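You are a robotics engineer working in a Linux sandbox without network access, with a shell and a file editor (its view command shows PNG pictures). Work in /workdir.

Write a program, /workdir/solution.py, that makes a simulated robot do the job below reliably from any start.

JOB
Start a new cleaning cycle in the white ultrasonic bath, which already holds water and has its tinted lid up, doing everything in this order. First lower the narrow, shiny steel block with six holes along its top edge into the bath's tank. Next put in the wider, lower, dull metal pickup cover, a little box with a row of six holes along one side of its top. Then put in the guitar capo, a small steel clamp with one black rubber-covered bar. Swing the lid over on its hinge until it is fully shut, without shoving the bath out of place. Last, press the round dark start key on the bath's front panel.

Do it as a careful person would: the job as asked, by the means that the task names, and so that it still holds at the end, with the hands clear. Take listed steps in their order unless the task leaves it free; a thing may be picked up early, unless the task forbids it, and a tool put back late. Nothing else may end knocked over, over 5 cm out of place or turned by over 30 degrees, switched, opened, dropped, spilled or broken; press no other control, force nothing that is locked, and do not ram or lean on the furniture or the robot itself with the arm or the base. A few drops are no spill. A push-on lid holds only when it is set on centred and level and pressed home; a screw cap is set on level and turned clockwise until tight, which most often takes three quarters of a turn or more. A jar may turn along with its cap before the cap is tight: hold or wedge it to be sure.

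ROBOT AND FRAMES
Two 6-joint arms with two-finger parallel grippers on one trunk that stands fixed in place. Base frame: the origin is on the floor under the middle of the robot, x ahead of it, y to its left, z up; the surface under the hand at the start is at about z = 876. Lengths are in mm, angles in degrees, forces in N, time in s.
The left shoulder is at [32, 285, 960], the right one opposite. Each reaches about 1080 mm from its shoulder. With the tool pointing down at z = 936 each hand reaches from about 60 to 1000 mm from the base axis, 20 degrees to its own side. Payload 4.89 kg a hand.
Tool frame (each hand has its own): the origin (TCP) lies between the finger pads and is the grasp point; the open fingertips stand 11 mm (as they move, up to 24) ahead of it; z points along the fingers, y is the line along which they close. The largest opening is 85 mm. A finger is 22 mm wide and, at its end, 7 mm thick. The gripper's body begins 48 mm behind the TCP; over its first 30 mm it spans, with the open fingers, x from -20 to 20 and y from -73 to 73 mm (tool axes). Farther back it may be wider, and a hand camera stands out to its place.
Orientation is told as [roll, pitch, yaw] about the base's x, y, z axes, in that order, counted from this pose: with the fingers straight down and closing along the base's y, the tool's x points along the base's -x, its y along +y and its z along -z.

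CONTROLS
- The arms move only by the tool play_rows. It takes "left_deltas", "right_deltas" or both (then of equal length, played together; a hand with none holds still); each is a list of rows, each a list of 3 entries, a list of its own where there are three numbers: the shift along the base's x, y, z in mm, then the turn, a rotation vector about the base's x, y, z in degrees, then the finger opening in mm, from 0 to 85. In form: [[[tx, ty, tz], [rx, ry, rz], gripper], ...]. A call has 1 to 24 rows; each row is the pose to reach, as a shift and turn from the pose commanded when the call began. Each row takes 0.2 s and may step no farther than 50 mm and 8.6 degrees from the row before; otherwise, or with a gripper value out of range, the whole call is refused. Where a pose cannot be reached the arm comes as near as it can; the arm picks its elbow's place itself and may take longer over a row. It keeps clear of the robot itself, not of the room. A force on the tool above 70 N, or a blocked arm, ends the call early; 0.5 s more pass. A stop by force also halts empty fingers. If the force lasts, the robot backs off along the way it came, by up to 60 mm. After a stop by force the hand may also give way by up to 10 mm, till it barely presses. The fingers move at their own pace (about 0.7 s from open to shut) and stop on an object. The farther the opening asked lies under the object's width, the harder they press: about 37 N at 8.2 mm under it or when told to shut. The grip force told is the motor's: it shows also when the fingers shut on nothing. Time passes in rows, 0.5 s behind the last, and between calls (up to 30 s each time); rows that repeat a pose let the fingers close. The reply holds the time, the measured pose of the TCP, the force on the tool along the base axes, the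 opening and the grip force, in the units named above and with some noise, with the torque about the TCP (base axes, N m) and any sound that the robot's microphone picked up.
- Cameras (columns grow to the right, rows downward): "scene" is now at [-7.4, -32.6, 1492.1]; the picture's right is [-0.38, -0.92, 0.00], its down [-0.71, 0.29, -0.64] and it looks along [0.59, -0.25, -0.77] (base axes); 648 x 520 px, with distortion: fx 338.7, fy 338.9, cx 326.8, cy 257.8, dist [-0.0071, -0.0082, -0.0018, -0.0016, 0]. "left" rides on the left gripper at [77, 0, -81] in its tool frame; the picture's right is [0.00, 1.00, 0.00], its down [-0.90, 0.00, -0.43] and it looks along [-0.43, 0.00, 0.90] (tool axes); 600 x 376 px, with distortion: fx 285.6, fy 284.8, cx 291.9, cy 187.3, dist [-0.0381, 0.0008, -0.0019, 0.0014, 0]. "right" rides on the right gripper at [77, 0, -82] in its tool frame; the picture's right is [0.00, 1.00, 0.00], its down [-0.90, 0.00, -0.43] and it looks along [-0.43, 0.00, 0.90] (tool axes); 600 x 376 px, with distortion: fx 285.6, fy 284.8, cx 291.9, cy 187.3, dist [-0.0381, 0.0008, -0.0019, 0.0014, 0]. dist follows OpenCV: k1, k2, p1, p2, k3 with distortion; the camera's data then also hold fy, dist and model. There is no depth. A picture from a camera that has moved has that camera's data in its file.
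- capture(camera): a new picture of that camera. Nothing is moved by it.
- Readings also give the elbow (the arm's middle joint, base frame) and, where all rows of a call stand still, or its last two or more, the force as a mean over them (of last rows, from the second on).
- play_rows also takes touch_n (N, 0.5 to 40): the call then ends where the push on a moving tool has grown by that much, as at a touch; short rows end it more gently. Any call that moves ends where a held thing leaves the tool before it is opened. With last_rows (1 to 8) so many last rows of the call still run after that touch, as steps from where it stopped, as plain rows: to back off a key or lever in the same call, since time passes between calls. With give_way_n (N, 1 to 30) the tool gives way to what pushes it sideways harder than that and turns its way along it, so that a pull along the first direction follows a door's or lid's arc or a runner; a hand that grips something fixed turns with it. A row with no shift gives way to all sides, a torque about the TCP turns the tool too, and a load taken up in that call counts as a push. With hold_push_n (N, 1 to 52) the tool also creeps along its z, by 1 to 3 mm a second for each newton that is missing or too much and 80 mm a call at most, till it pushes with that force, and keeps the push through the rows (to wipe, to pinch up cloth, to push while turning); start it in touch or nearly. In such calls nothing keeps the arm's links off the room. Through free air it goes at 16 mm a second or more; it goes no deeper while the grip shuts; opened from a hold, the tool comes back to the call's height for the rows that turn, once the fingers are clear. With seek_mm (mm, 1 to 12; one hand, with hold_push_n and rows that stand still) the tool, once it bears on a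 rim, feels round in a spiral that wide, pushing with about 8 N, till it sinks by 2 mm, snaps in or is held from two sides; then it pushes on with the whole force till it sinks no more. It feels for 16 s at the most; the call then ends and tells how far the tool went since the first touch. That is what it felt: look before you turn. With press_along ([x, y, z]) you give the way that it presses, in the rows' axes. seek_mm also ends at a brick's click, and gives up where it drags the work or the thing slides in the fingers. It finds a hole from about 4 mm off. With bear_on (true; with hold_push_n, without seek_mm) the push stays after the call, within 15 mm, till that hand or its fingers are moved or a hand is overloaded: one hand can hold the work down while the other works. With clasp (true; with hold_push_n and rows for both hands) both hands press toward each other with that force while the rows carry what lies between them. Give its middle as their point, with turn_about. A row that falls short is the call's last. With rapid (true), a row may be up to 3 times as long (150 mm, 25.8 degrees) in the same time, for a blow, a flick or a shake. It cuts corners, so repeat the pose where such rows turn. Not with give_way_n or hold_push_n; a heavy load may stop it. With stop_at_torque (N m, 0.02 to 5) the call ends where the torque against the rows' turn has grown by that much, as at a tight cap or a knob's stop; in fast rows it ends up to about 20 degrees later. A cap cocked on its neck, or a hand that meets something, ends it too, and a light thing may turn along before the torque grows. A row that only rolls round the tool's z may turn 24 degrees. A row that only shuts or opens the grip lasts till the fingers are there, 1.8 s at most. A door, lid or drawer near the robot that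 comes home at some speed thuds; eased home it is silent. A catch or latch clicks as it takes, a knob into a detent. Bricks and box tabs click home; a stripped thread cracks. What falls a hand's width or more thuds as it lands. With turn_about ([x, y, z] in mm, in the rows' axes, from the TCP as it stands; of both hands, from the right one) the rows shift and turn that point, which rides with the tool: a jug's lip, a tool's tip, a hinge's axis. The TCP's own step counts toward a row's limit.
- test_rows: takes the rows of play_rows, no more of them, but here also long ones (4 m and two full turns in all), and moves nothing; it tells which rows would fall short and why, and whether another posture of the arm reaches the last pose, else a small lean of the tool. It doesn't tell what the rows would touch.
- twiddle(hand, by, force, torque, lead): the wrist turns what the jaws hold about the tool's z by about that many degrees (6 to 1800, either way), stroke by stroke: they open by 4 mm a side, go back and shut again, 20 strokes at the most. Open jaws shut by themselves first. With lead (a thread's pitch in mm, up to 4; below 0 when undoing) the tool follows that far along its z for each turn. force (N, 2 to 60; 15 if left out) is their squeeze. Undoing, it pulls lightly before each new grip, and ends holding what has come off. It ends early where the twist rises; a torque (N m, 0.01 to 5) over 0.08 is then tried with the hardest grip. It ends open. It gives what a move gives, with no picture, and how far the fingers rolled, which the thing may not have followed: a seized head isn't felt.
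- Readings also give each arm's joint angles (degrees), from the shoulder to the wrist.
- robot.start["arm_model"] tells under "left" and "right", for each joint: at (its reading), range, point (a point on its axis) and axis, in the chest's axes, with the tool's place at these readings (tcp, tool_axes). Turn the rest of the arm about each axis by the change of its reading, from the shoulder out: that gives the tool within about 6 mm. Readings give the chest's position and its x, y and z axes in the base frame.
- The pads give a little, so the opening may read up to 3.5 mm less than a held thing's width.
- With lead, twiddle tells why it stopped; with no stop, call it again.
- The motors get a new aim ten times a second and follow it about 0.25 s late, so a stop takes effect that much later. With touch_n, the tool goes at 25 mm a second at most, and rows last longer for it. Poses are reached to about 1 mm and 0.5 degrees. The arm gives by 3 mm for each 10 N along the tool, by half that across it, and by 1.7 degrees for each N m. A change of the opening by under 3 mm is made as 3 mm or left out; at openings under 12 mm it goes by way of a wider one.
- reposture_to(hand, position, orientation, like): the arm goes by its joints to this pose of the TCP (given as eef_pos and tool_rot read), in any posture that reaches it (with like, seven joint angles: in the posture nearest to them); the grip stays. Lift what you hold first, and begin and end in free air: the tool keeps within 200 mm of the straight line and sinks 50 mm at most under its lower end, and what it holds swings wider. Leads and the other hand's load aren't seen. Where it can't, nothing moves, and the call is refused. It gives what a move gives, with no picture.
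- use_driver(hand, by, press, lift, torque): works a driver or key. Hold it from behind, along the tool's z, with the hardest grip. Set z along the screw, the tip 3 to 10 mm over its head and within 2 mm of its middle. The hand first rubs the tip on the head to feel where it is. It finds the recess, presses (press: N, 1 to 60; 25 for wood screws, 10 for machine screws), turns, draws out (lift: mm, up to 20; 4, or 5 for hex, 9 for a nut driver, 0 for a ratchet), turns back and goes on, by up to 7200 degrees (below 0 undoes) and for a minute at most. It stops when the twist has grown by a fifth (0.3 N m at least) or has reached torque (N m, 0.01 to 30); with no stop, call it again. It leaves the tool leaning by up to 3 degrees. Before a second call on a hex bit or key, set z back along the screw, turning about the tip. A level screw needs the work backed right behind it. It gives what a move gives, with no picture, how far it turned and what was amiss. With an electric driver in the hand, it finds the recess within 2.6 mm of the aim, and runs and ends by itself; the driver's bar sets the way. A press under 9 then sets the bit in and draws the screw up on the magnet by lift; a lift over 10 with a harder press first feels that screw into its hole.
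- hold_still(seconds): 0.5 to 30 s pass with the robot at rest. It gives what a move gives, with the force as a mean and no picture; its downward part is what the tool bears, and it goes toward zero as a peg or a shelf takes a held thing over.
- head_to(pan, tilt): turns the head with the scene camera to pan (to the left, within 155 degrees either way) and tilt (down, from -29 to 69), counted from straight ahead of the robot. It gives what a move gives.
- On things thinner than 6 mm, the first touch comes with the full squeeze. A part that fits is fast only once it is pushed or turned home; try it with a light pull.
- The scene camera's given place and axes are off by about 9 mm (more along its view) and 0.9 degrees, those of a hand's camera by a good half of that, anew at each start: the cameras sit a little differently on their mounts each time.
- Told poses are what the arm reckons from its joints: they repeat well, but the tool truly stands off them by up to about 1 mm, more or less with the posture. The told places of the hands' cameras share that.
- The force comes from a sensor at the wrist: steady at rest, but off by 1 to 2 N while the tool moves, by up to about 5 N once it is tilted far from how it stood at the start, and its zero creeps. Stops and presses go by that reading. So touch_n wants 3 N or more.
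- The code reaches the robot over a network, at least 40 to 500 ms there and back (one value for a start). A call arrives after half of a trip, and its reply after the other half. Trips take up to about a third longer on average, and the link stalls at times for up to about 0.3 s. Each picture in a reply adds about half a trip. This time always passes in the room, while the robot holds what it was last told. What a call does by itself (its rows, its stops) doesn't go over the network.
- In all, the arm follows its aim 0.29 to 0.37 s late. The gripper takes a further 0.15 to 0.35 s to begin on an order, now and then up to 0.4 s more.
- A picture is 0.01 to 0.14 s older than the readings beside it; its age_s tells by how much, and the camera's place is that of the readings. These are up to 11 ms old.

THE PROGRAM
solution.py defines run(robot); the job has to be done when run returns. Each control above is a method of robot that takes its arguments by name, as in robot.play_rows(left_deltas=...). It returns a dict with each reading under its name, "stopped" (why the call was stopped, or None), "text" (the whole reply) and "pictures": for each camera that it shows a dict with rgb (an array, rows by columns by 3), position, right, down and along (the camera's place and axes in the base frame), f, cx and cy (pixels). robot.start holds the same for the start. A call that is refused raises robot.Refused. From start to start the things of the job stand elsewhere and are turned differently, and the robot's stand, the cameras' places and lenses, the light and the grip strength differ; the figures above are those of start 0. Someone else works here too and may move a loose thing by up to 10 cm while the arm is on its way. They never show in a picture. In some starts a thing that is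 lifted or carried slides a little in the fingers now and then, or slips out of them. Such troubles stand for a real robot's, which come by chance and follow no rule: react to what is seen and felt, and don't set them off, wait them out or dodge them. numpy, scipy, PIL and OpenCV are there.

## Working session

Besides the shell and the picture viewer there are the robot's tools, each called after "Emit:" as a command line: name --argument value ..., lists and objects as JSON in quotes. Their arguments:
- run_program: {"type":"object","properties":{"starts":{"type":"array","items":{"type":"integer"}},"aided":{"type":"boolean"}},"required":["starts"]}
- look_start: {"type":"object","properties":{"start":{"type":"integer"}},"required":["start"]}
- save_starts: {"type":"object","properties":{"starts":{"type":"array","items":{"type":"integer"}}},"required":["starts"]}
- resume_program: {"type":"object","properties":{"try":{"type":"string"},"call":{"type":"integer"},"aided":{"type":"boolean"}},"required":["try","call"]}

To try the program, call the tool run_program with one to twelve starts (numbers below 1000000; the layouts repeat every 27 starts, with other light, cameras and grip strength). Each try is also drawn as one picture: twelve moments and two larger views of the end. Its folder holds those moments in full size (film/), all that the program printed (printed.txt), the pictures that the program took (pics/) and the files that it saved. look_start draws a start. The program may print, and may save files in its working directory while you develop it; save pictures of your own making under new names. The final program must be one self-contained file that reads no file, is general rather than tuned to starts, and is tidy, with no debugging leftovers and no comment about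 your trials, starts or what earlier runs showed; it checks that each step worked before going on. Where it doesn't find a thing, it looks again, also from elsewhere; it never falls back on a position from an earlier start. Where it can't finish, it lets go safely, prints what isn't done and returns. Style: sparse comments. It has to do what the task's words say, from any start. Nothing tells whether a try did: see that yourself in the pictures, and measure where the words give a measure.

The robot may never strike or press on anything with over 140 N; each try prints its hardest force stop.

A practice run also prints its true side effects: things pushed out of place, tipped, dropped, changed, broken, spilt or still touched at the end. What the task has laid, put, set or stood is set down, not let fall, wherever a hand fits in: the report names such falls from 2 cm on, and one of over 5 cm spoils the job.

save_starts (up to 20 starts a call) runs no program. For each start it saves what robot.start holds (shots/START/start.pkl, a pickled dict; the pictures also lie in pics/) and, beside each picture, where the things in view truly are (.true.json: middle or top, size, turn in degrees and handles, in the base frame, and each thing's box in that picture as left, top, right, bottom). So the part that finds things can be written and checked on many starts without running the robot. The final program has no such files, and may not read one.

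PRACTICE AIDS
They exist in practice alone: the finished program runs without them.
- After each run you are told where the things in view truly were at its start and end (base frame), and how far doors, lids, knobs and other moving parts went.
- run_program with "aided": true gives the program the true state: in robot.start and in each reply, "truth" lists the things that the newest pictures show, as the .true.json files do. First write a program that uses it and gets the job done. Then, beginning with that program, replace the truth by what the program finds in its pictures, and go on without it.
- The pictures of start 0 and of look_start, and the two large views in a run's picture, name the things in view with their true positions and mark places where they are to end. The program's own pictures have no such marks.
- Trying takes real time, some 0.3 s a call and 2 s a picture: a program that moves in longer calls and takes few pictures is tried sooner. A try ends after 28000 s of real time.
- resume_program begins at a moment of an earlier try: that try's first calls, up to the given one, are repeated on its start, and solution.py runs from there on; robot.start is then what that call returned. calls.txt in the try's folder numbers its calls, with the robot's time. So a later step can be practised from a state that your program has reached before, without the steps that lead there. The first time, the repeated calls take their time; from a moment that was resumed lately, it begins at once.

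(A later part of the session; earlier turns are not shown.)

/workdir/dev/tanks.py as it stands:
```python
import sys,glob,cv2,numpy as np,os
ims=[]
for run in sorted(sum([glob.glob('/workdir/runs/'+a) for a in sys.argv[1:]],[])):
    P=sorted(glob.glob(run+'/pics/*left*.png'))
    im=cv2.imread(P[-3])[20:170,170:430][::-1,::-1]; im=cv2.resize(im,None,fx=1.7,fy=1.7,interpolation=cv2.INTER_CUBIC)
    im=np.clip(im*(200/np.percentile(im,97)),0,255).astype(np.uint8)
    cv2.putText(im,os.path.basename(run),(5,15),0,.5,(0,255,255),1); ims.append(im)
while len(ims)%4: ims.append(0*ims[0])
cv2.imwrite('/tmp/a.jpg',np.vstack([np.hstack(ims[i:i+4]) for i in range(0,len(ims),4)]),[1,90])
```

Emit:
run_program --starts '[649,652,654,655,656,657,658,660,662,663,664,668]'

```text
start 649: the program ran to its end; ended at 339 s after 196 calls; force stops 0; side effects: none; picture: runs/044_start649/film.png
truly, at the start (base frame, mm): tremolo block middle [451.0, 295.0, 894.0], turned 23.0 degrees; ultrasonic bath middle [910.0, 190.0, 929.0], turned -90.0 degrees; pickup cover middle [417.0, 80.0, 885.0], turned 39.0 degrees; capo middle [596.0, -909.0, 885.0], turned -77.0 degrees; bath lid middle [962.0, 190.0, 1052.0], turned to 75.0 degrees (shut 0.0, open 100.0); start key middle [842.0, 140.0, 902.0], slid to -0.0 (shut 0.0, open 2.0); press lever middle [734.0, 468.0, 1142.0], turned to -0.0 degrees (shut 0.0, open 110.0); oiling tin middle [540.0, 300.0, 882.0], turned -90.0 degrees; fourth tuning key middle [527.0, 170.0, 886.0], turned to -0.0 degrees (shut 0.0, open 360.0); press ram middle [670.0, 500.0, 1012.0], slid to 0.0 (shut 0.0, open 24.0); fifth tuning key middle [527.0, 134.0, 886.0], turned to -0.0 degrees (shut 0.0, open 360.0); third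 tuning key middle [633.0, 170.0, 886.0], turned to 0.0 degrees (shut 0.0, open 360.0); sixth tuning key middle [527.0, 98.0, 886.0], turned to -0.0 degrees (shut 0.0, open 360.0); fret middle [680.0, 350.0, 900.0], slid to 0.0 (shut 0.0, open 2.0); second tuning key middle [633.0, 134.0, 886.0], turned to 0.0 degrees (shut 0.0, open 360.0); fretting test block middle [680.0, 350.0, 888.0], turned -90.0 degrees
truly, at the end (base frame, mm): tremolo block middle [916.0, 241.0, 943.0], turned 1.0 degrees; ultrasonic bath middle [910.0, 190.0, 929.0], turned -90.0 degrees; bath lid middle [908.0, 190.0, 986.0], turned to -0.0 degrees (shut 0.0, open 100.0); start key middle [842.0, 140.0, 902.0], slid to -0.0 (shut 0.0, open 2.0); felt rubbing block middle [520.0, -510.0, 891.0], turned -10.0 degrees; press ram middle [670.0, 500.0, 1012.0], slid to 0.0 (shut 0.0, open 24.0); press lever middle [734.0, 468.0, 1142.0], turned to -0.0 degrees (shut 0.0, open 110.0)
truly, parts that move: bath lid turns from 0 (shut) to 100 (open) degrees: 75 at the start, -0 to 75 on the way, -0 at the end; start key slides from 0 (shut) to 2 (open) mm: -0 at the start, -0 to 1.5 on the way, -0 at the end; press lever turns from 0 (shut) to 110 (open) degrees: -0 at the start, -0 to -0 on the way, -0 at the end; fourth tuning key turns from 0 (shut) to 360 (open) degrees: -0 at the start, -0 to -0 on the way, -0 at the end; press ram slides from 0 (shut) to 24 (open) mm: 0 at the start, 0 to 0 on the way, 0 at the end; fifth tuning key turns from 0 (shut) to 360 (open) degrees: -0 at the start, -0 to -0 on the way, -0 at the end; third tuning key turns from 0 (shut) to 360 (open) degrees: 0 at the start, 0 to 0 on the way, 0 at the end; sixth tuning key turns from 0 (shut) to 360 (open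) degrees: -0 at the start, -0 to -0 on the way, -0 at the end
Done.

start 652: the program ran to its end; ended at 401 s after 197 calls; force stops 0; side effects: none; picture: runs/044_start652/film.png
truly, at the start (base frame, mm): tremolo block middle [361.0, -147.0, 894.0], turned 11.0 degrees; ultrasonic bath middle [910.0, 140.0, 929.0], turned -90.0 degrees; pickup cover middle [449.0, 237.0, 885.0], turned 58.0 degrees; capo middle [617.0, -660.0, 885.0], turned 91.0 degrees; bath lid middle [962.0, 140.0, 1052.0], turned to 75.0 degrees (shut 0.0, open 100.0); start key middle [842.0, 90.0, 902.0], slid to -0.0 (shut 0.0, open 2.0)
truly, at the end (base frame, mm): tremolo block middle [915.0, 190.0, 943.0], turned 0.0 degrees; ultrasonic bath middle [910.0, 140.0, 929.0], turned -90.0 degrees; bath lid middle [908.0, 140.0, 986.0], turned to -0.0 degrees (shut 0.0, open 100.0); start key middle [842.0, 90.0, 902.0], slid to -0.0 (shut 0.0, open 2.0); felt rubbing block middle [520.0, -560.0, 891.0], turned -10.0 degrees; press ram middle [670.0, 450.0, 1012.0], slid to 0.0 (shut 0.0, open 24.0); press lever middle [734.0, 418.0, 1142.0], turned to -0.0 degrees (shut 0.0, open 110.0)
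truly, parts that move: bath lid turns from 0 (shut) to 100 (open) degrees: 75 at the start, -0 to 75 on the way, -0 at the end; start key slides from 0 (shut) to 2 (open) mm: -0 at the start, -0 to 1.5 on the way, -0 at the end; fifth tuning key turns from 0 (shut) to 360 (open) degrees: -0 at the start, -0 to -0 on the way, -0 at the end; fourth tuning key turns from 0 (shut) to 360 (open) degrees: -0 at the start, -0 to -0 on the way, -0 at the end; sixth tuning key turns from 0 (shut) to 360 (open) degrees: -0 at the start, -0 to -0 on the way, -0 at the end; second tuning key turns from 0 (shut) to 360 (open) degrees: 0 at the start, 0 to 0 on the way, 0 at the end; third tuning key turns from 0 (shut) to 360 (open) degrees: 0 at the start, 0 to 0 on the way, 0 at the end; first tuning key turns from 0 (shut) to 360 (open) degrees: 0 at the start, 0 to 0 on the way, 0 at the end
Done.

start 654: the program ran to its end; ended at 391 s after 205 calls; force stops 0; side effects: none; picture: runs/044_start654/film.png
truly, at the start (base frame, mm): tremolo block middle [439.0, -76.0, 894.0], turned -125.0 degrees; ultrasonic bath middle [960.0, 90.0, 929.0], turned -90.0 degrees; pickup cover middle [428.0, 289.0, 885.0], turned 21.0 degrees; capo middle [674.0, -843.0, 885.0], turned -90.0 degrees; bath lid middle [1012.0, 90.0, 1052.0], turned to 75.0 degrees (shut 0.0, open 100.0); start key middle [892.0, 40.0, 902.0], slid to -0.0 (shut 0.0, open 2.0); guitar neck middle [630.0, -207.0, 891.0], turned 90.0 degrees
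truly, at the end (base frame, mm): tremolo block middle [964.0, 139.0, 943.0], turned 180.0 degrees; ultrasonic bath middle [960.0, 90.0, 929.0], turned -90.0 degrees; bath lid middle [958.0, 90.0, 986.0], turned to -0.0 degrees (shut 0.0, open 100.0); start key middle [892.0, 40.0, 902.0], slid to -0.0 (shut 0.0, open 2.0); felt rubbing block middle [570.0, -610.0, 891.0], turned -10.0 degrees
truly, parts that move: bath lid turns from 0 (shut) to 100 (open) degrees: 75 at the start, -0 to 75 on the way, -0 at the end; start key slides from 0 (shut) to 2 (open) mm: -0 at the start, -0 to 1.5 on the way, -0 at the end; fourth tuning key turns from 0 (shut) to 360 (open) degrees: -0 at the start, -0 to -0 on the way, -0 at the end; fifth tuning key turns from 0 (shut) to 360 (open) degrees: -0 at the start, -0 to -0 on the way, -0 at the end; sixth tuning key turns from 0 (shut) to 360 (open) degrees: -0 at the start, -0 to -0 on the way, -0 at the end; third tuning key turns from 0 (shut) to 360 (open) degrees: 0 at the start, 0 to 0 on the way, 0 at the end; second tuning key turns from 0 (shut) to 360 (open) degrees: 0 at the start, 0 to 0 on the way, 0 at the end; first tuning key turns from 0 (shut) to 360 (open) degrees: 0 at the start, 0 to 0 on the way, 0 at the end
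Done.

start 655: the program ran to its end; ended at 377 s after 212 calls; force stops 0; side effects: none; picture: runs/044_start655/film.png
truly, at the start (base frame, mm): tremolo block middle [361.0, 82.0, 894.0], turned 86.0 degrees; ultrasonic bath middle [954.0, 353.0, 929.0], turned -84.0 degrees; pickup cover middle [278.0, 336.0, 885.0], turned -125.0 degrees; capo middle [419.0, -472.0, 885.0], turned -172.0 degrees; bath lid middle [1006.0, 358.0, 1052.0], turned to 74.8 degrees (shut 0.0, open 100.0); start key middle [892.0, 296.0, 902.0], slid to -0.0 (shut 0.0, open 2.0); fourth tuning key middle [527.0, 370.0, 886.0], turned to -0.0 degrees (shut 0.0, open 360.0); fifth tuning key middle [527.0, 334.0, 886.0], turned to -0.0 degrees (shut 0.0, open 360.0); sixth tuning key middle [527.0, 298.0, 886.0], turned to -0.0 degrees (shut 0.0, open 360.0); guitar neck middle [580.0, 93.0, 891.0], turned 90.0 degrees; oiling tin middle [540.0, 500.0, 882.0], turned -90.0 degrees; third tuning key middle [633.0, 370.0, 886.0], turned to 0.0 degrees (shut 0.0, open 360.0); second tuning key middle [633.0, 334.0, 886.0], turned to 0.0 degrees (shut 0.0, open 360.0); first tuning key middle [633.0, 298.0, 886.0], turned to 0.0 degrees (shut 0.0, open 360.0); felt rubbing block middle [520.0, -310.0, 891.0], turned -10.0 degrees; control plate middle [660.0, 250.0, 877.0], turned -86.0 degrees
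truly, at the end (base frame, mm): tremolo block middle [953.0, 405.0, 943.0], turned 6.0 degrees; ultrasonic bath middle [955.0, 353.0, 929.0], turned -84.0 degrees; bath lid middle [953.0, 353.0, 986.0], turned to -0.0 degrees (shut 0.0, open 100.0); start key middle [893.0, 296.0, 902.0], slid to -0.0 (shut 0.0, open 2.0); press lever middle [734.0, 668.0, 1142.0], turned to -0.0 degrees (shut 0.0, open 110.0); oiling tin middle [540.0, 500.0, 882.0], turned -90.0 degrees; guitar body middle [373.0, -764.0, 907.0], turned -90.0 degrees; press ram middle [670.0, 700.0, 1012.0], slid to 0.0 (shut 0.0, open 24.0); black wire middle [457.0, -817.0, 929.0]; brown wire middle [452.0, -835.0, 933.0]; earbud middle [600.0, -605.0, 886.0], turned -90.0 degrees; truss rod wrench middle [613.0, -496.0, 885.0], turned 177.0 degrees; vape pen middle [661.0, -520.0, 931.0], turned -85.0 degrees; fourth tuning key middle [527.0, 370.0, 886.0], turned to -0.0 degrees (shut 0.0, open 360.0); guitar pick middle [604.0, -627.0, 880.0], turned -90.0 degrees
truly, parts that move: bath lid turns from 0 (shut) to 100 (open) degrees: 74.8 at the start, -0 to 74.8 on the way, -0 at the end; start key slides from 0 (shut) to 2 (open) mm: -0 at the start, -0 to 1.5 on the way, -0 at the end; fourth tuning key turns from 0 (shut) to 360 (open) degrees: -0 at the start, -0 to -0 on the way, -0 at the end; fifth tuning key turns from 0 (shut) to 360 (open) degrees: -0 at the start, -0 to -0 on the way, -0 at the end; sixth tuning key turns from 0 (shut) to 360 (open) degrees: -0 at the start, -0 to -0 on the way, -0 at the end; third tuning key turns from 0 (shut) to 360 (open) degrees: 0 at the start, 0 to 0 on the way, 0 at the end; second tuning key turns from 0 (shut) to 360 (open) degrees: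 0 at the start, 0 to 0 on the way, 0 at the end; first tuning key turns from 0 (shut) to 360 (open) degrees: 0 at the start, 0 to 0 on the way, 0 at the end
Done.

start 656: the program ran to its end; ended at 387 s after 236 calls; force stops 0; side effects: none; picture: runs/044_start656/film.png
truly, at the start (base frame, mm): tremolo block middle [447.0, 230.0, 894.0], turned 5.0 degrees; ultrasonic bath middle [969.0, 373.0, 929.0], turned -85.0 degrees; pickup cover middle [451.0, 161.0, 885.0], turned 1.0 degrees; capo middle [453.0, -485.0, 885.0], turned 21.0 degrees; bath lid middle [1021.0, 377.0, 1052.0], turned to 74.8 degrees (shut 0.0, open 100.0); start key middle [905.0, 318.0, 902.0], slid to -0.0 (shut 0.0, open 2.0); guitar neck middle [580.0, 93.0, 891.0], turned 90.0 degrees; fourth tuning key middle [527.0, 370.0, 886.0], turned to -0.0 degrees (shut 0.0, open 360.0); fifth tuning key middle [527.0, 334.0, 886.0], turned to -0.0 degrees (shut 0.0, open 360.0); felt rubbing block middle [520.0, -310.0, 891.0], turned -10.0 degrees; sixth tuning key middle [527.0, 298.0, 886.0], turned to -0.0 degrees (shut 0.0, open 360.0); oiling tin middle [540.0, 500.0, 882.0], turned -90.0 degrees
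truly, at the end (base frame, mm): tremolo block middle [969.0, 424.0, 943.0], turned 4.0 degrees; ultrasonic bath middle [970.0, 373.0, 929.0], turned -85.0 degrees; bath lid middle [968.0, 373.0, 986.0], turned to -0.0 degrees (shut 0.0, open 100.0); start key middle [906.0, 317.0, 902.0], slid to -0.0 (shut 0.0, open 2.0); press lever middle [734.0, 668.0, 1142.0], turned to -0.0 degrees (shut 0.0, open 110.0); oiling tin middle [540.0, 500.0, 882.0], turned -90.0 degrees; press ram middle [670.0, 700.0, 1012.0], slid to 0.0 (shut 0.0, open 24.0); guitar body middle [373.0, -764.0, 907.0], turned -90.0 degrees; black wire middle [457.0, -817.0, 929.0]; brown wire middle [452.0, -835.0, 933.0]; earbud middle [600.0, -605.0, 886.0], turned -90.0 degrees; truss rod wrench middle [613.0, -496.0, 885.0], turned 177.0 degrees; fourth tuning key middle [527.0, 370.0, 886.0], turned to -0.0 degrees (shut 0.0, open 360.0); vape pen middle [661.0, -520.0, 931.0], turned -85.0 degrees; guitar pick middle [604.0, -627.0, 880.0], turned -90.0 degrees
truly, parts that move: bath lid turns from 0 (shut) to 100 (open) degrees: 74.8 at the start, -0 to 74.8 on the way, -0 at the end; start key slides from 0 (shut) to 2 (open) mm: -0 at the start, -0 to 1.5 on the way, -0 at the end; fourth tuning key turns from 0 (shut) to 360 (open) degrees: -0 at the start, -0 to -0 on the way, -0 at the end; fifth tuning key turns from 0 (shut) to 360 (open) degrees: -0 at the start, -0 to -0 on the way, -0 at the end; sixth tuning key turns from 0 (shut) to 360 (open) degrees: -0 at the start, -0 to -0 on the way, -0 at the end; capo jaw turns from 10 (shut) to -8 (open) degrees: -0 at the start, -0 to -0 on the way, 0 at the end; first tuning key turns from 0 (shut) to 360 (open) degrees: 0 at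 the start, 0 to 0 on the way, 0 at the end; second tuning key turns from 0 (shut) to 360 (open) degrees: 0 at the start, 0 to 0 on the way, 0 at the end
Trouble: the steel block slipped out of the fingers.
Trouble: the pickup cover is not where it was.
Done.

start 657: the program ran to its end; ended at 418 s after 198 calls; force stops 0; side effects: none; picture: runs/044_start657/film.png
truly, at the start (base frame, mm): tremolo block middle [335.0, 191.0, 894.0], turned -166.0 degrees; ultrasonic bath middle [910.0, 140.0, 929.0], turned -90.0 degrees; pickup cover middle [447.0, -60.0, 885.0], turned -92.0 degrees; capo middle [462.0, -706.0, 885.0], turned 59.0 degrees; bath lid middle [962.0, 140.0, 1052.0], turned to 75.0 degrees (shut 0.0, open 100.0); start key middle [842.0, 90.0, 902.0], slid to -0.0 (shut 0.0, open 2.0); fourth tuning key middle [527.0, 120.0, 886.0], turned to -0.0 degrees (shut 0.0, open 360.0); fifth tuning key middle [527.0, 84.0, 886.0], turned to -0.0 degrees (shut 0.0, open 360.0); oiling tin middle [540.0, 250.0, 882.0], turned -90.0 degrees; press lever middle [734.0, 418.0, 1142.0], turned to -0.0 degrees (shut 0.0, open 110.0); sixth tuning key middle [527.0, 48.0, 886.0], turned to -0.0 degrees (shut 0.0, open 360.0); third tuning key middle [633.0, 120.0, 886.0], turned to 0.0 degrees (shut 0.0, open 360.0); second tuning key middle [633.0, 84.0, 886.0], turned to 0.0 degrees (shut 0.0, open 360.0); press ram middle [670.0, 450.0, 1012.0], slid to 0.0 (shut 0.0, open 24.0); first tuning key middle [633.0, 48.0, 886.0], turned to 0.0 degrees (shut 0.0, open 360.0); fret middle [680.0, 300.0, 900.0], slid to 0.0 (shut 0.0, open 2.0)
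truly, at the end (base frame, mm): tremolo block middle [915.0, 190.0, 943.0], turned -180.0 degrees; ultrasonic bath middle [910.0, 140.0, 929.0], turned -90.0 degrees; bath lid middle [908.0, 140.0, 986.0], turned to -0.0 degrees (shut 0.0, open 100.0); start key middle [842.0, 90.0, 902.0], slid to -0.0 (shut 0.0, open 2.0); felt rubbing block middle [520.0, -560.0, 891.0], turned -10.0 degrees; press ram middle [670.0, 450.0, 1012.0], slid to 0.0 (shut 0.0, open 24.0); press lever middle [734.0, 418.0, 1142.0], turned to -0.0 degrees (shut 0.0, open 110.0)
truly, parts that move: bath lid turns from 0 (shut) to 100 (open) degrees: 75 at the start, -0 to 75 on the way, -0 at the end; start key slides from 0 (shut) to 2 (open) mm: -0 at the start, -0 to 1.5 on the way, -0 at the end; fourth tuning key turns from 0 (shut) to 360 (open) degrees: -0 at the start, -0 to -0 on the way, -0 at the end; fifth tuning key turns from 0 (shut) to 360 (open) degrees: -0 at the start, -0 to -0 on the way, -0 at the end; press lever turns from 0 (shut) to 110 (open) degrees: -0 at the start, -0 to -0 on the way, -0 at the end; sixth tuning key turns from 0 (shut) to 360 (open) degrees: -0 at the start, -0 to -0 on the way, -0 at the end; third tuning key turns from 0 (shut) to 360 (open) degrees: 0 at the start, 0 to 0 on the way, 0 at the end; second tuning key turns from 0 (shut) to 360 (open) degrees: 0 at the start, 0 to 0 on the way, 0 at the end
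Done.

start 658: the program ran to its end; ended at 387 s after 216 calls; force stops 0; side effects: none; picture: runs/044_start658/film.png
truly, at the start (base frame, mm): tremolo block middle [355.0, 12.0, 894.0], turned -123.0 degrees; ultrasonic bath middle [910.0, 90.0, 929.0], turned -90.0 degrees; pickup cover middle [419.0, 223.0, 885.0], turned -66.0 degrees; capo middle [624.0, -843.0, 885.0], turned -90.0 degrees; bath lid middle [962.0, 90.0, 1052.0], turned to 75.0 degrees (shut 0.0, open 100.0); start key middle [842.0, 40.0, 902.0], slid to -0.0 (shut 0.0, open 2.0)
truly, at the end (base frame, mm): tremolo block middle [916.0, 140.0, 943.0], turned 180.0 degrees; ultrasonic bath middle [910.0, 90.0, 929.0], turned -90.0 degrees; bath lid middle [908.0, 90.0, 986.0], turned to -0.0 degrees (shut 0.0, open 100.0); start key middle [842.0, 40.0, 902.0], slid to -0.0 (shut 0.0, open 2.0); felt rubbing block middle [520.0, -610.0, 891.0], turned -10.0 degrees; press ram middle [670.0, 400.0, 1012.0], slid to 0.0 (shut 0.0, open 24.0); press lever middle [734.0, 368.0, 1142.0], turned to -0.0 degrees (shut 0.0, open 110.0)
truly, parts that move: bath lid turns from 0 (shut) to 100 (open) degrees: 75 at the start, -0 to 75 on the way, -0 at the end; start key slides from 0 (shut) to 2 (open) mm: -0 at the start, -0 to 1.5 on the way, -0 at the end; fourth tuning key turns from 0 (shut) to 360 (open) degrees: -0 at the start, -0 to -0 on the way, -0 at the end; fifth tuning key turns from 0 (shut) to 360 (open) degrees: -0 at the start, -0 to -0 on the way, -0 at the end; sixth tuning key turns from 0 (shut) to 360 (open) degrees: -0 at the start, -0 to -0 on the way, -0 at the end; third tuning key turns from 0 (shut) to 360 (open) degrees: 0 at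 the start, 0 to 0 on the way, 0 at the end; second tuning key turns from 0 (shut) to 360 (open) degrees: 0 at the start, 0 to 0 on the way, 0 at the end; first tuning key turns from 0 (shut) to 360 (open) degrees: 0 at the start, 0 to 0 on the way, 0 at the end
Trouble: the steel block slipped out of the fingers.
Done.

start 660: the program ran to its end; ended at 391 s after 200 calls; force stops 0; side effects: none; picture: runs/044_start660/film.png
truly, at the start (base frame, mm): tremolo block middle [287.0, -61.0, 894.0], turned -102.0 degrees; ultrasonic bath middle [960.0, 140.0, 929.0], turned -90.0 degrees; pickup cover middle [375.0, 272.0, 885.0], turned -37.0 degrees; capo middle [672.0, -677.0, 885.0], turned 91.0 degrees; bath lid middle [1012.0, 140.0, 1052.0], turned to 75.0 degrees (shut 0.0, open 100.0); start key middle [892.0, 90.0, 902.0], slid to -0.0 (shut 0.0, open 2.0); fourth tuning key middle [577.0, 120.0, 886.0], turned to -0.0 degrees (shut 0.0, open 360.0); fifth tuning key middle [577.0, 84.0, 886.0], turned to -0.0 degrees (shut 0.0, open 360.0); sixth tuning key middle [577.0, 48.0, 886.0], turned to -0.0 degrees (shut 0.0, open 360.0)
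truly, at the end (base frame, mm): tremolo block middle [965.0, 191.0, 943.0], turned 179.0 degrees; ultrasonic bath middle [960.0, 140.0, 929.0], turned -90.0 degrees; bath lid middle [958.0, 140.0, 986.0], turned to -0.0 degrees (shut 0.0, open 100.0); start key middle [892.0, 90.0, 902.0], slid to -0.0 (shut 0.0, open 2.0); felt rubbing block middle [570.0, -560.0, 891.0], turned -10.0 degrees; press ram middle [720.0, 450.0, 1012.0], slid to 0.0 (shut 0.0, open 24.0)
truly, parts that move: bath lid turns from 0 (shut) to 100 (open) degrees: 75 at the start, -0 to 75 on the way, -0 at the end; start key slides from 0 (shut) to 2 (open) mm: -0 at the start, -0 to 1.5 on the way, -0 at the end; fourth tuning key turns from 0 (shut) to 360 (open) degrees: -0 at the start, -0 to -0 on the way, -0 at the end; fifth tuning key turns from 0 (shut) to 360 (open) degrees: -0 at the start, -0 to -0 on the way, -0 at the end; sixth tuning key turns from 0 (shut) to 360 (open) degrees: -0 at the start, -0 to -0 on the way, -0 at the end; second tuning key turns from 0 (shut) to 360 (open) degrees: 0 at the start, 0 to 0 on the way, 0 at the end; third tuning key turns from 0 (shut) to 360 (open) degrees: 0 at the start, 0 to 0 on the way, 0 at the end; first tuning key turns from 0 (shut) to 360 (open) degrees: 0 at the start, 0 to 0 on the way, 0 at the end
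Done.

start 662: the program ran to its end; ended at 353 s after 199 calls; force stops 0; side effects: none; picture: runs/044_start662/film.png
truly, at the start (base frame, mm): tremolo block middle [336.0, -79.0, 894.0], turned 162.0 degrees; ultrasonic bath middle [910.0, 90.0, 929.0], turned -90.0 degrees; pickup cover middle [264.0, 278.0, 885.0], turned -114.0 degrees; capo middle [624.0, -843.0, 885.0], turned -90.0 degrees; bath lid middle [962.0, 90.0, 1052.0], turned to 75.0 degrees (shut 0.0, open 100.0); start key middle [842.0, 40.0, 902.0], slid to -0.0 (shut 0.0, open 2.0); press lever middle [734.0, 368.0, 1142.0], turned to -0.0 degrees (shut 0.0, open 110.0); oiling tin middle [540.0, 200.0, 882.0], turned -90.0 degrees; fourth tuning key middle [527.0, 70.0, 886.0], turned to -0.0 degrees (shut 0.0, open 360.0); guitar neck middle [580.0, -207.0, 891.0], turned 90.0 degrees; press ram middle [670.0, 400.0, 1012.0], slid to 0.0 (shut 0.0, open 24.0); fifth tuning key middle [527.0, 34.0, 886.0], turned to -0.0 degrees (shut 0.0, open 360.0); sixth tuning key middle [527.0, -2.0, 886.0], turned to -0.0 degrees (shut 0.0, open 360.0); third tuning key middle [633.0, 70.0, 886.0], turned to 0.0 degrees (shut 0.0, open 360.0); fret middle [680.0, 250.0, 900.0], slid to 0.0 (shut 0.0, open 2.0); second tuning key middle [633.0, 34.0, 886.0], turned to 0.0 degrees (shut 0.0, open 360.0)
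truly, at the end (base frame, mm): tremolo block middle [915.0, 139.0, 943.0], turned 180.0 degrees; ultrasonic bath middle [911.0, 90.0, 929.0], turned -90.0 degrees; bath lid middle [909.0, 90.0, 986.0], turned to -0.0 degrees (shut 0.0, open 100.0); start key middle [843.0, 39.0, 902.0], slid to -0.0 (shut 0.0, open 2.0); felt rubbing block middle [520.0, -610.0, 891.0], turned -10.0 degrees; press ram middle [670.0, 400.0, 1012.0], slid to 0.0 (shut 0.0, open 24.0); press lever middle [734.0, 368.0, 1142.0], turned to -0.0 degrees (shut 0.0, open 110.0)
truly, parts that move: bath lid turns from 0 (shut) to 100 (open) degrees: 75 at the start, -0 to 75 on the way, -0 at the end; start key slides from 0 (shut) to 2 (open) mm: -0 at the start, -0 to 1.5 on the way, -0 at the end; press lever turns from 0 (shut) to 110 (open) degrees: -0 at the start, -0 to -0 on the way, -0 at the end; fourth tuning key turns from 0 (shut) to 360 (open) degrees: -0 at the start, -0 to -0 on the way, -0 at the end; press ram slides from 0 (shut) to 24 (open) mm: 0 at the start, 0 to 0 on the way, 0 at the end; fifth tuning key turns from 0 (shut) to 360 (open) degrees: -0 at the start, -0 to -0 on the way, -0 at the end; sixth tuning key turns from 0 (shut) to 360 (open) degrees: -0 at the start, -0 to -0 on the way, -0 at the end; third tuning key turns from 0 (shut) to 360 (open) degrees: 0 at the start, 0 to 0 on the way, 0 at the end
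Done.

start 663: the program ran to its end; ended at 396 s after 203 calls; force stops 0; side effects: none; picture: runs/044_start663/film.png
truly, at the start (base frame, mm): tremolo block middle [301.0, -56.0, 894.0], turned 104.0 degrees; ultrasonic bath middle [947.0, 78.0, 929.0], turned -92.0 degrees; pickup cover middle [410.0, 332.0, 885.0], turned -43.0 degrees; capo middle [534.0, -720.0, 885.0], turned 172.0 degrees; bath lid middle [999.0, 76.0, 1052.0], turned to 74.8 degrees (shut 0.0, open 100.0); start key middle [877.0, 30.0, 902.0], slid to -0.0 (shut 0.0, open 2.0)
truly, at the end (base frame, mm): tremolo block middle [953.0, 129.0, 943.0], turned 179.0 degrees; ultrasonic bath middle [948.0, 78.0, 929.0], turned -92.0 degrees; bath lid middle [946.0, 78.0, 986.0], turned to -0.0 degrees (shut 0.0, open 100.0); start key middle [878.0, 30.0, 902.0], slid to -0.0 (shut 0.0, open 2.0); felt rubbing block middle [570.0, -610.0, 891.0], turned -10.0 degrees
truly, parts that move: bath lid turns from 0 (shut) to 100 (open) degrees: 74.8 at the start, -0 to 74.8 on the way, -0 at the end; start key slides from 0 (shut) to 2 (open) mm: -0 at the start, -0 to 1.5 on the way, -0 at the end; capo jaw turns from 10 (shut) to -8 (open) degrees: -0 at the start, -0 to -0 on the way, 0 at the end; fourth tuning key turns from 0 (shut) to 360 (open) degrees: -0 at the start, -0 to -0 on the way, -0 at the end; fifth tuning key turns from 0 (shut) to 360 (open) degrees: -0 at the start, -0 to -0 on the way, -0 at the end; sixth tuning key turns from 0 (shut) to 360 (open) degrees: -0 at the start, -0 to -0 on the way, -0 at the end; third tuning key turns from 0 (shut) to 360 (open) degrees: 0 at the start, 0 to 0 on the way, 0 at the end; second tuning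 key turns from 0 (shut) to 360 (open) degrees: 0 at the start, 0 to 0 on the way, 0 at the end
Done.

start 664: the program ran to its end; ended at 382 s after 199 calls; force stops 0; side effects: none; picture: runs/044_start664/film.png
truly, at the start (base frame, mm): tremolo block middle [400.0, 134.0, 894.0], turned 140.0 degrees; ultrasonic bath middle [910.0, 140.0, 929.0], turned -90.0 degrees; pickup cover middle [317.0, -30.0, 885.0], turned 81.0 degrees; capo middle [555.0, -653.0, 885.0], turned -175.0 degrees; bath lid middle [962.0, 140.0, 1052.0], turned to 75.0 degrees (shut 0.0, open 100.0); start key middle [842.0, 90.0, 902.0], slid to -0.0 (shut 0.0, open 2.0); guitar neck middle [580.0, -157.0, 891.0], turned 90.0 degrees; sixth tuning key middle [527.0, 48.0, 886.0], turned to -0.0 degrees (shut 0.0, open 360.0); jack soldering jig middle [700.0, -120.0, 891.0], turned -80.0 degrees; fifth tuning key middle [527.0, 84.0, 886.0], turned to -0.0 degrees (shut 0.0, open 360.0); solder spool middle [703.0, -228.0, 890.0], turned -130.0 degrees; control plate middle [660.0, 0.0, 877.0], turned -86.0 degrees; first tuning key middle [633.0, 48.0, 886.0], turned to 0.0 degrees (shut 0.0, open 360.0); fourth tuning key middle [527.0, 120.0, 886.0], turned to -0.0 degrees (shut 0.0, open 360.0)
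truly, at the end (base frame, mm): tremolo block middle [913.0, 188.0, 943.0], turned 180.0 degrees; ultrasonic bath middle [910.0, 140.0, 929.0], turned -90.0 degrees; bath lid middle [908.0, 140.0, 986.0], turned to -0.0 degrees (shut 0.0, open 100.0); start key middle [842.0, 90.0, 902.0], slid to -0.0 (shut 0.0, open 2.0); felt rubbing block middle [520.0, -560.0, 891.0], turned -10.0 degrees; press ram middle [670.0, 450.0, 1012.0], slid to 0.0 (shut 0.0, open 24.0); press lever middle [734.0, 418.0, 1142.0], turned to -0.0 degrees (shut 0.0, open 110.0)
truly, parts that move: bath lid turns from 0 (shut) to 100 (open) degrees: 75 at the start, -0 to 75 on the way, -0 at the end; start key slides from 0 (shut) to 2 (open) mm: -0 at the start, -0 to 1.5 on the way, -0 at the end; sixth tuning key turns from 0 (shut) to 360 (open) degrees: -0 at the start, -0 to -0 on the way, -0 at the end; fifth tuning key turns from 0 (shut) to 360 (open) degrees: -0 at the start, -0 to -0 on the way, -0 at the end; first tuning key turns from 0 (shut) to 360 (open) degrees: 0 at the start, 0 to 0 on the way, 0 at the end; fourth tuning key turns from 0 (shut) to 360 (open) degrees: -0 at the start, -0 to -0 on the way, -0 at the end; capo jaw turns from 10 (shut) to -8 (open) degrees: -0 at the start, -0 to -0 on the way, -0 at the end; second tuning key turns from 0 (shut) to 360 (open) degrees: 0 at the start, 0 to 0 on the way, 0 at the end
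Done.

start 668: the program ran to its end; ended at 426 s after 201 calls; force stops 0; side effects: none; picture: runs/044_start668/film.png
truly, at the start (base frame, mm): tremolo block middle [330.0, 133.0, 894.0], turned -97.0 degrees; ultrasonic bath middle [910.0, 140.0, 929.0], turned -90.0 degrees; pickup cover middle [439.0, -62.0, 885.0], turned 70.0 degrees; capo middle [624.0, -793.0, 885.0], turned -90.0 degrees; bath lid middle [962.0, 140.0, 1052.0], turned to 75.0 degrees (shut 0.0, open 100.0); start key middle [842.0, 90.0, 902.0], slid to -0.0 (shut 0.0, open 2.0); fourth tuning key middle [527.0, 120.0, 886.0], turned to -0.0 degrees (shut 0.0, open 360.0); fifth tuning key middle [527.0, 84.0, 886.0], turned to -0.0 degrees (shut 0.0, open 360.0); sixth tuning key middle [527.0, 48.0, 886.0], turned to -0.0 degrees (shut 0.0, open 360.0); oiling tin middle [540.0, 250.0, 882.0], turned -90.0 degrees
truly, at the end (base frame, mm): tremolo block middle [915.0, 190.0, 943.0], turned 180.0 degrees; ultrasonic bath middle [911.0, 140.0, 929.0], turned -90.0 degrees; bath lid middle [909.0, 140.0, 986.0], turned to -0.0 degrees (shut 0.0, open 100.0); start key middle [843.0, 90.0, 902.0], slid to -0.0 (shut 0.0, open 2.0); felt rubbing block middle [520.0, -560.0, 891.0], turned -10.0 degrees; press ram middle [670.0, 450.0, 1012.0], slid to 0.0 (shut 0.0, open 24.0); press lever middle [734.0, 418.0, 1142.0], turned to -0.0 degrees (shut 0.0, open 110.0)
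truly, parts that move: bath lid turns from 0 (shut) to 100 (open) degrees: 75 at the start, -0 to 75 on the way, -0 at the end; start key slides from 0 (shut) to 2 (open) mm: -0 at the start, -0 to 1.5 on the way, -0 at the end; fourth tuning key turns from 0 (shut) to 360 (open) degrees: -0 at the start, -0 to -0 on the way, -0 at the end; fifth tuning key turns from 0 (shut) to 360 (open) degrees: -0 at the start, -0 to -0 on the way, -0 at the end; sixth tuning key turns from 0 (shut) to 360 (open) degrees: -0 at the start, -0 to -0 on the way, -0 at the end; second tuning key turns from 0 (shut) to 360 (open) degrees: 0 at the start, 0 to 0 on the way, 0 at the end; third tuning key turns from 0 (shut) to 360 (open) degrees: 0 at the start, 0 to 0 on the way, 0 at the end; first tuning key turns from 0 (shut) to 360 (open) degrees: 0 at the start, 0 to 0 on the way, 0 at the end
Done.
```

```bash
cd /workdir && cmp solution.py dev/solution_042.py && echo same && python dev/tanks.py '044*' && wc -l solution.py && grep -nE "open\(|truth|imwrite|pickle|\.save\(" solution.py | head
```

```text
same
1253 solution.py
```

View /tmp/a.jpg

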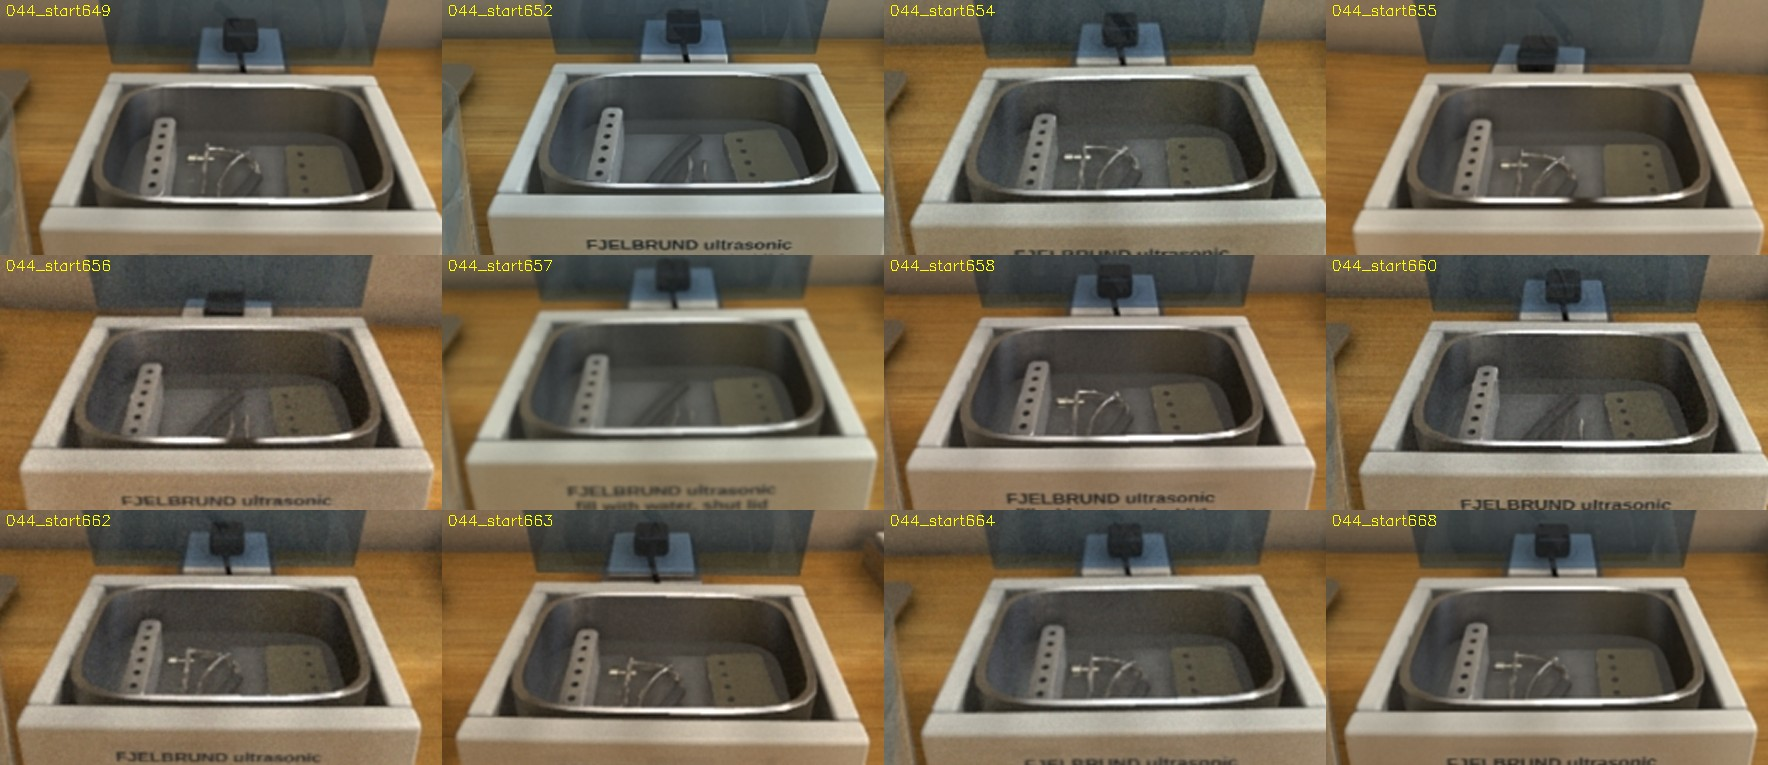

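Emit:
run_program --starts '[669,673,674]'

```text
start 669: the program ran to its end; ended at 382 s after 204 calls; force stops 0; side effects: none; picture: runs/045_start669/film.png
truly, at the start (base frame, mm): tremolo block middle [433.0, 63.0, 894.0], turned 24.0 degrees; ultrasonic bath middle [960.0, 90.0, 929.0], turned -90.0 degrees; pickup cover middle [373.0, -93.0, 885.0], turned 144.0 degrees; capo middle [534.0, -721.0, 885.0], turned -64.0 degrees; bath lid middle [1012.0, 90.0, 1052.0], turned to 75.0 degrees (shut 0.0, open 100.0); start key middle [892.0, 40.0, 902.0], slid to -0.0 (shut 0.0, open 2.0); guitar neck middle [630.0, -207.0, 891.0], turned 90.0 degrees
truly, at the end (base frame, mm): tremolo block middle [965.0, 141.0, 943.0], turned 0.0 degrees; ultrasonic bath middle [960.0, 90.0, 929.0], turned -90.0 degrees; bath lid middle [958.0, 90.0, 986.0], turned to -0.0 degrees (shut 0.0, open 100.0); start key middle [892.0, 40.0, 902.0], slid to -0.0 (shut 0.0, open 2.0); felt rubbing block middle [570.0, -610.0, 891.0], turned -10.0 degrees
truly, parts that move: bath lid turns from 0 (shut) to 100 (open) degrees: 75 at the start, -0 to 75 on the way, -0 at the end; start key slides from 0 (shut) to 2 (open) mm: -0 at the start, -0 to 1.5 on the way, -0 at the end; capo jaw turns from 10 (shut) to -8 (open) degrees: -0 at the start, -0 to -0 on the way, -0 at the end; fourth tuning key turns from 0 (shut) to 360 (open) degrees: -0 at the start, -0 to -0 on the way, -0 at the end; fifth tuning key turns from 0 (shut) to 360 (open) degrees: -0 at the start, -0 to -0 on the way, -0 at the end; sixth tuning key turns from 0 (shut) to 360 (open) degrees: -0 at the start, -0 to -0 on the way, -0 at the end; third tuning key turns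 from 0 (shut) to 360 (open) degrees: 0 at the start, 0 to 0 on the way, 0 at the end; second tuning key turns from 0 (shut) to 360 (open) degrees: 0 at the start, 0 to 0 on the way, 0 at the end
Done.

start 673: the program ran to its end; ended at 504 s after 271 calls; force stops 0; side effects: none; picture: runs/045_start673/film.png
truly, at the start (base frame, mm): tremolo block middle [275.0, 15.0, 894.0], turned -25.0 degrees; ultrasonic bath middle [910.0, 90.0, 929.0], turned -90.0 degrees; pickup cover middle [467.0, -30.0, 885.0], turned -103.0 degrees; capo middle [671.0, -695.0, 885.0], turned 173.0 degrees; bath lid middle [962.0, 90.0, 1052.0], turned to 75.0 degrees (shut 0.0, open 100.0); start key middle [842.0, 40.0, 902.0], slid to -0.0 (shut 0.0, open 2.0); press lever middle [734.0, 368.0, 1142.0], turned to -0.0 degrees (shut 0.0, open 110.0); oiling tin middle [540.0, 200.0, 882.0], turned -90.0 degrees; press ram middle [670.0, 400.0, 1012.0], slid to 0.0 (shut 0.0, open 24.0); fourth tuning key middle [527.0, 70.0, 886.0], turned to -0.0 degrees (shut 0.0, open 360.0); fifth tuning key middle [527.0, 34.0, 886.0], turned to -0.0 degrees (shut 0.0, open 360.0); sixth tuning key middle [527.0, -2.0, 886.0], turned to -0.0 degrees (shut 0.0, open 360.0); fret middle [680.0, 250.0, 900.0], slid to 0.0 (shut 0.0, open 2.0); third tuning key middle [633.0, 70.0, 886.0], turned to 0.0 degrees (shut 0.0, open 360.0)
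truly, at the end (base frame, mm): ultrasonic bath middle [910.0, 90.0, 929.0], turned -90.0 degrees; bath lid middle [908.0, 90.0, 986.0], turned to -0.0 degrees (shut 0.0, open 100.0); start key middle [842.0, 40.0, 902.0], slid to -0.0 (shut 0.0, open 2.0); felt rubbing block middle [520.0, -610.0, 891.0], turned -10.0 degrees; press ram middle [670.0, 400.0, 1012.0], slid to 0.0 (shut 0.0, open 24.0); press lever middle [734.0, 368.0, 1142.0], turned to -0.0 degrees (shut 0.0, open 110.0)
truly, parts that move: bath lid turns from 0 (shut) to 100 (open) degrees: 75 at the start, -0 to 75 on the way, -0 at the end; start key slides from 0 (shut) to 2 (open) mm: -0 at the start, -0 to 1.5 on the way, -0 at the end; press lever turns from 0 (shut) to 110 (open) degrees: -0 at the start, -0 to -0 on the way, -0 at the end; press ram slides from 0 (shut) to 24 (open) mm: 0 at the start, 0 to 0 on the way, 0 at the end; fourth tuning key turns from 0 (shut) to 360 (open) degrees: -0 at the start, -0 to -0 on the way, -0 at the end; fifth tuning key turns from 0 (shut) to 360 (open) degrees: -0 at the start, -0 to -0 on the way, -0 at the end; sixth tuning key turns from 0 (shut) to 360 (open) degrees: -0 at the start, -0 to -0 on the way, -0 at the end; fret slides from 0 (shut) to 2 (open) mm: 0 at the start, 0 to 0 on the way, 0 at the end
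Trouble: the steel block slipped out of the fingers.
Trouble: the fingers met something beside the steel block.
Done.

start 674: the program ran to its end; ended at 408 s after 197 calls; force stops 0; side effects: none; picture: runs/045_start674/film.png
truly, at the start (base frame, mm): tremolo block middle [314.0, -103.0, 894.0], turned 103.0 degrees; ultrasonic bath middle [910.0, 140.0, 929.0], turned -90.0 degrees; pickup cover middle [446.0, 243.0, 885.0], turned 135.0 degrees; capo middle [517.0, -684.0, 885.0], turned 4.0 degrees; bath lid middle [962.0, 140.0, 1052.0], turned to 75.0 degrees (shut 0.0, open 100.0); start key middle [842.0, 90.0, 902.0], slid to -0.0 (shut 0.0, open 2.0); guitar neck middle [580.0, -157.0, 891.0], turned 90.0 degrees; fourth tuning key middle [527.0, 120.0, 886.0], turned to -0.0 degrees (shut 0.0, open 360.0); fifth tuning key middle [527.0, 84.0, 886.0], turned to -0.0 degrees (shut 0.0, open 360.0); sixth tuning key middle [527.0, 48.0, 886.0], turned to -0.0 degrees (shut 0.0, open 360.0)
truly, at the end (base frame, mm): tremolo block middle [915.0, 189.0, 943.0], turned 180.0 degrees; ultrasonic bath middle [911.0, 140.0, 929.0], turned -90.0 degrees; bath lid middle [909.0, 140.0, 986.0], turned to -0.0 degrees (shut 0.0, open 100.0); start key middle [843.0, 90.0, 902.0], slid to -0.0 (shut 0.0, open 2.0); felt rubbing block middle [520.0, -560.0, 891.0], turned -10.0 degrees; press ram middle [670.0, 450.0, 1012.0], slid to 0.0 (shut 0.0, open 24.0); press lever middle [734.0, 418.0, 1142.0], turned to -0.0 degrees (shut 0.0, open 110.0)
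truly, parts that move: bath lid turns from 0 (shut) to 100 (open) degrees: 75 at the start, -0 to 75 on the way, -0 at the end; start key slides from 0 (shut) to 2 (open) mm: -0 at the start, -0 to 1.5 on the way, -0 at the end; fourth tuning key turns from 0 (shut) to 360 (open) degrees: -0 at the start, -0 to -0 on the way, -0 at the end; fifth tuning key turns from 0 (shut) to 360 (open) degrees: -0 at the start, -0 to -0 on the way, -0 at the end; sixth tuning key turns from 0 (shut) to 360 (open) degrees: -0 at the start, -0 to -0 on the way, -0 at the end; capo jaw turns from 10 (shut) to -8 (open) degrees: -0 at the start, -0 to -0 on the way, 0 at the end; second tuning key turns from 0 (shut) to 360 (open) degrees: 0 at the start, 0 to 0 on the way, 0 at the end; third tuning key turns from 0 (shut) to 360 (open) degrees: 0 at the start, 0 to 0 on the way, 0 at the end
Done.
```

```bash
cd /workdir && python dev/tanks.py '045*' && cmp solution.py dev/solution_042.py && echo same; for d in runs/042_* runs/044_* runs/045_*; do echo "== $d"; cat $d/printed.txt; done
```

```text
same
== runs/042_start632
Trouble: the steel block slipped out of the fingers.
Trouble: the steel block slipped out of the fingers.
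Trouble: the grip on the steel block missed.
Done.
== runs/042_start634
Done.
== runs/042_start638
Trouble: the pickup cover slipped out of the fingers.
Done.
== runs/042_start639
Trouble: the pickup cover slipped out of the fingers.
Done.
== runs/042_start640
Trouble: the steel block slipped out of the fingers.
Done.
== runs/042_start643
Done.
== runs/042_start644
Done.
== runs/042_start645
Done.
== runs/042_start648
Trouble: the steel block slipped out of the fingers.
Trouble: the grip on the pickup cover missed.
Trouble: the pickup cover slipped out of the fingers.
Done.
== runs/042_start650
Trouble: the steel block slipped out of the fingers.
Trouble: the steel block slipped out of the fingers.
Done.
== runs/042_start651
Trouble: the steel block slipped out of the fingers.
Trouble: the steel block slipped out of the fingers.
Trouble: the steel block slipped out of the fingers.
Trouble: the steel block slipped out of the fingers.
Trouble: the grip on the steel block missed.
Done.
== runs/042_start653
Done.
== runs/044_start649
Done.
== runs/044_start652
Done.
== runs/044_start654
Done.
== runs/044_start655
Done.
== runs/044_start656
Trouble: the steel block slipped out of the fingers.
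Trouble: the pickup cover is not where it was.
Done.
== runs/044_start657
Done.
== runs/044_start658
Trouble: the steel block slipped out of the fingers.
Done.
== runs/044_start660
Done.
== runs/044_start662
Done.
== runs/044_start663
Done.
== runs/044_start664
Done.
== runs/044_start668
Done.
== runs/045_start669
Done.
== runs/045_start673
Trouble: the steel block slipped out of the fingers.
Trouble: the fingers met something beside the steel block.
Done.
== runs/045_start674
Done.
```

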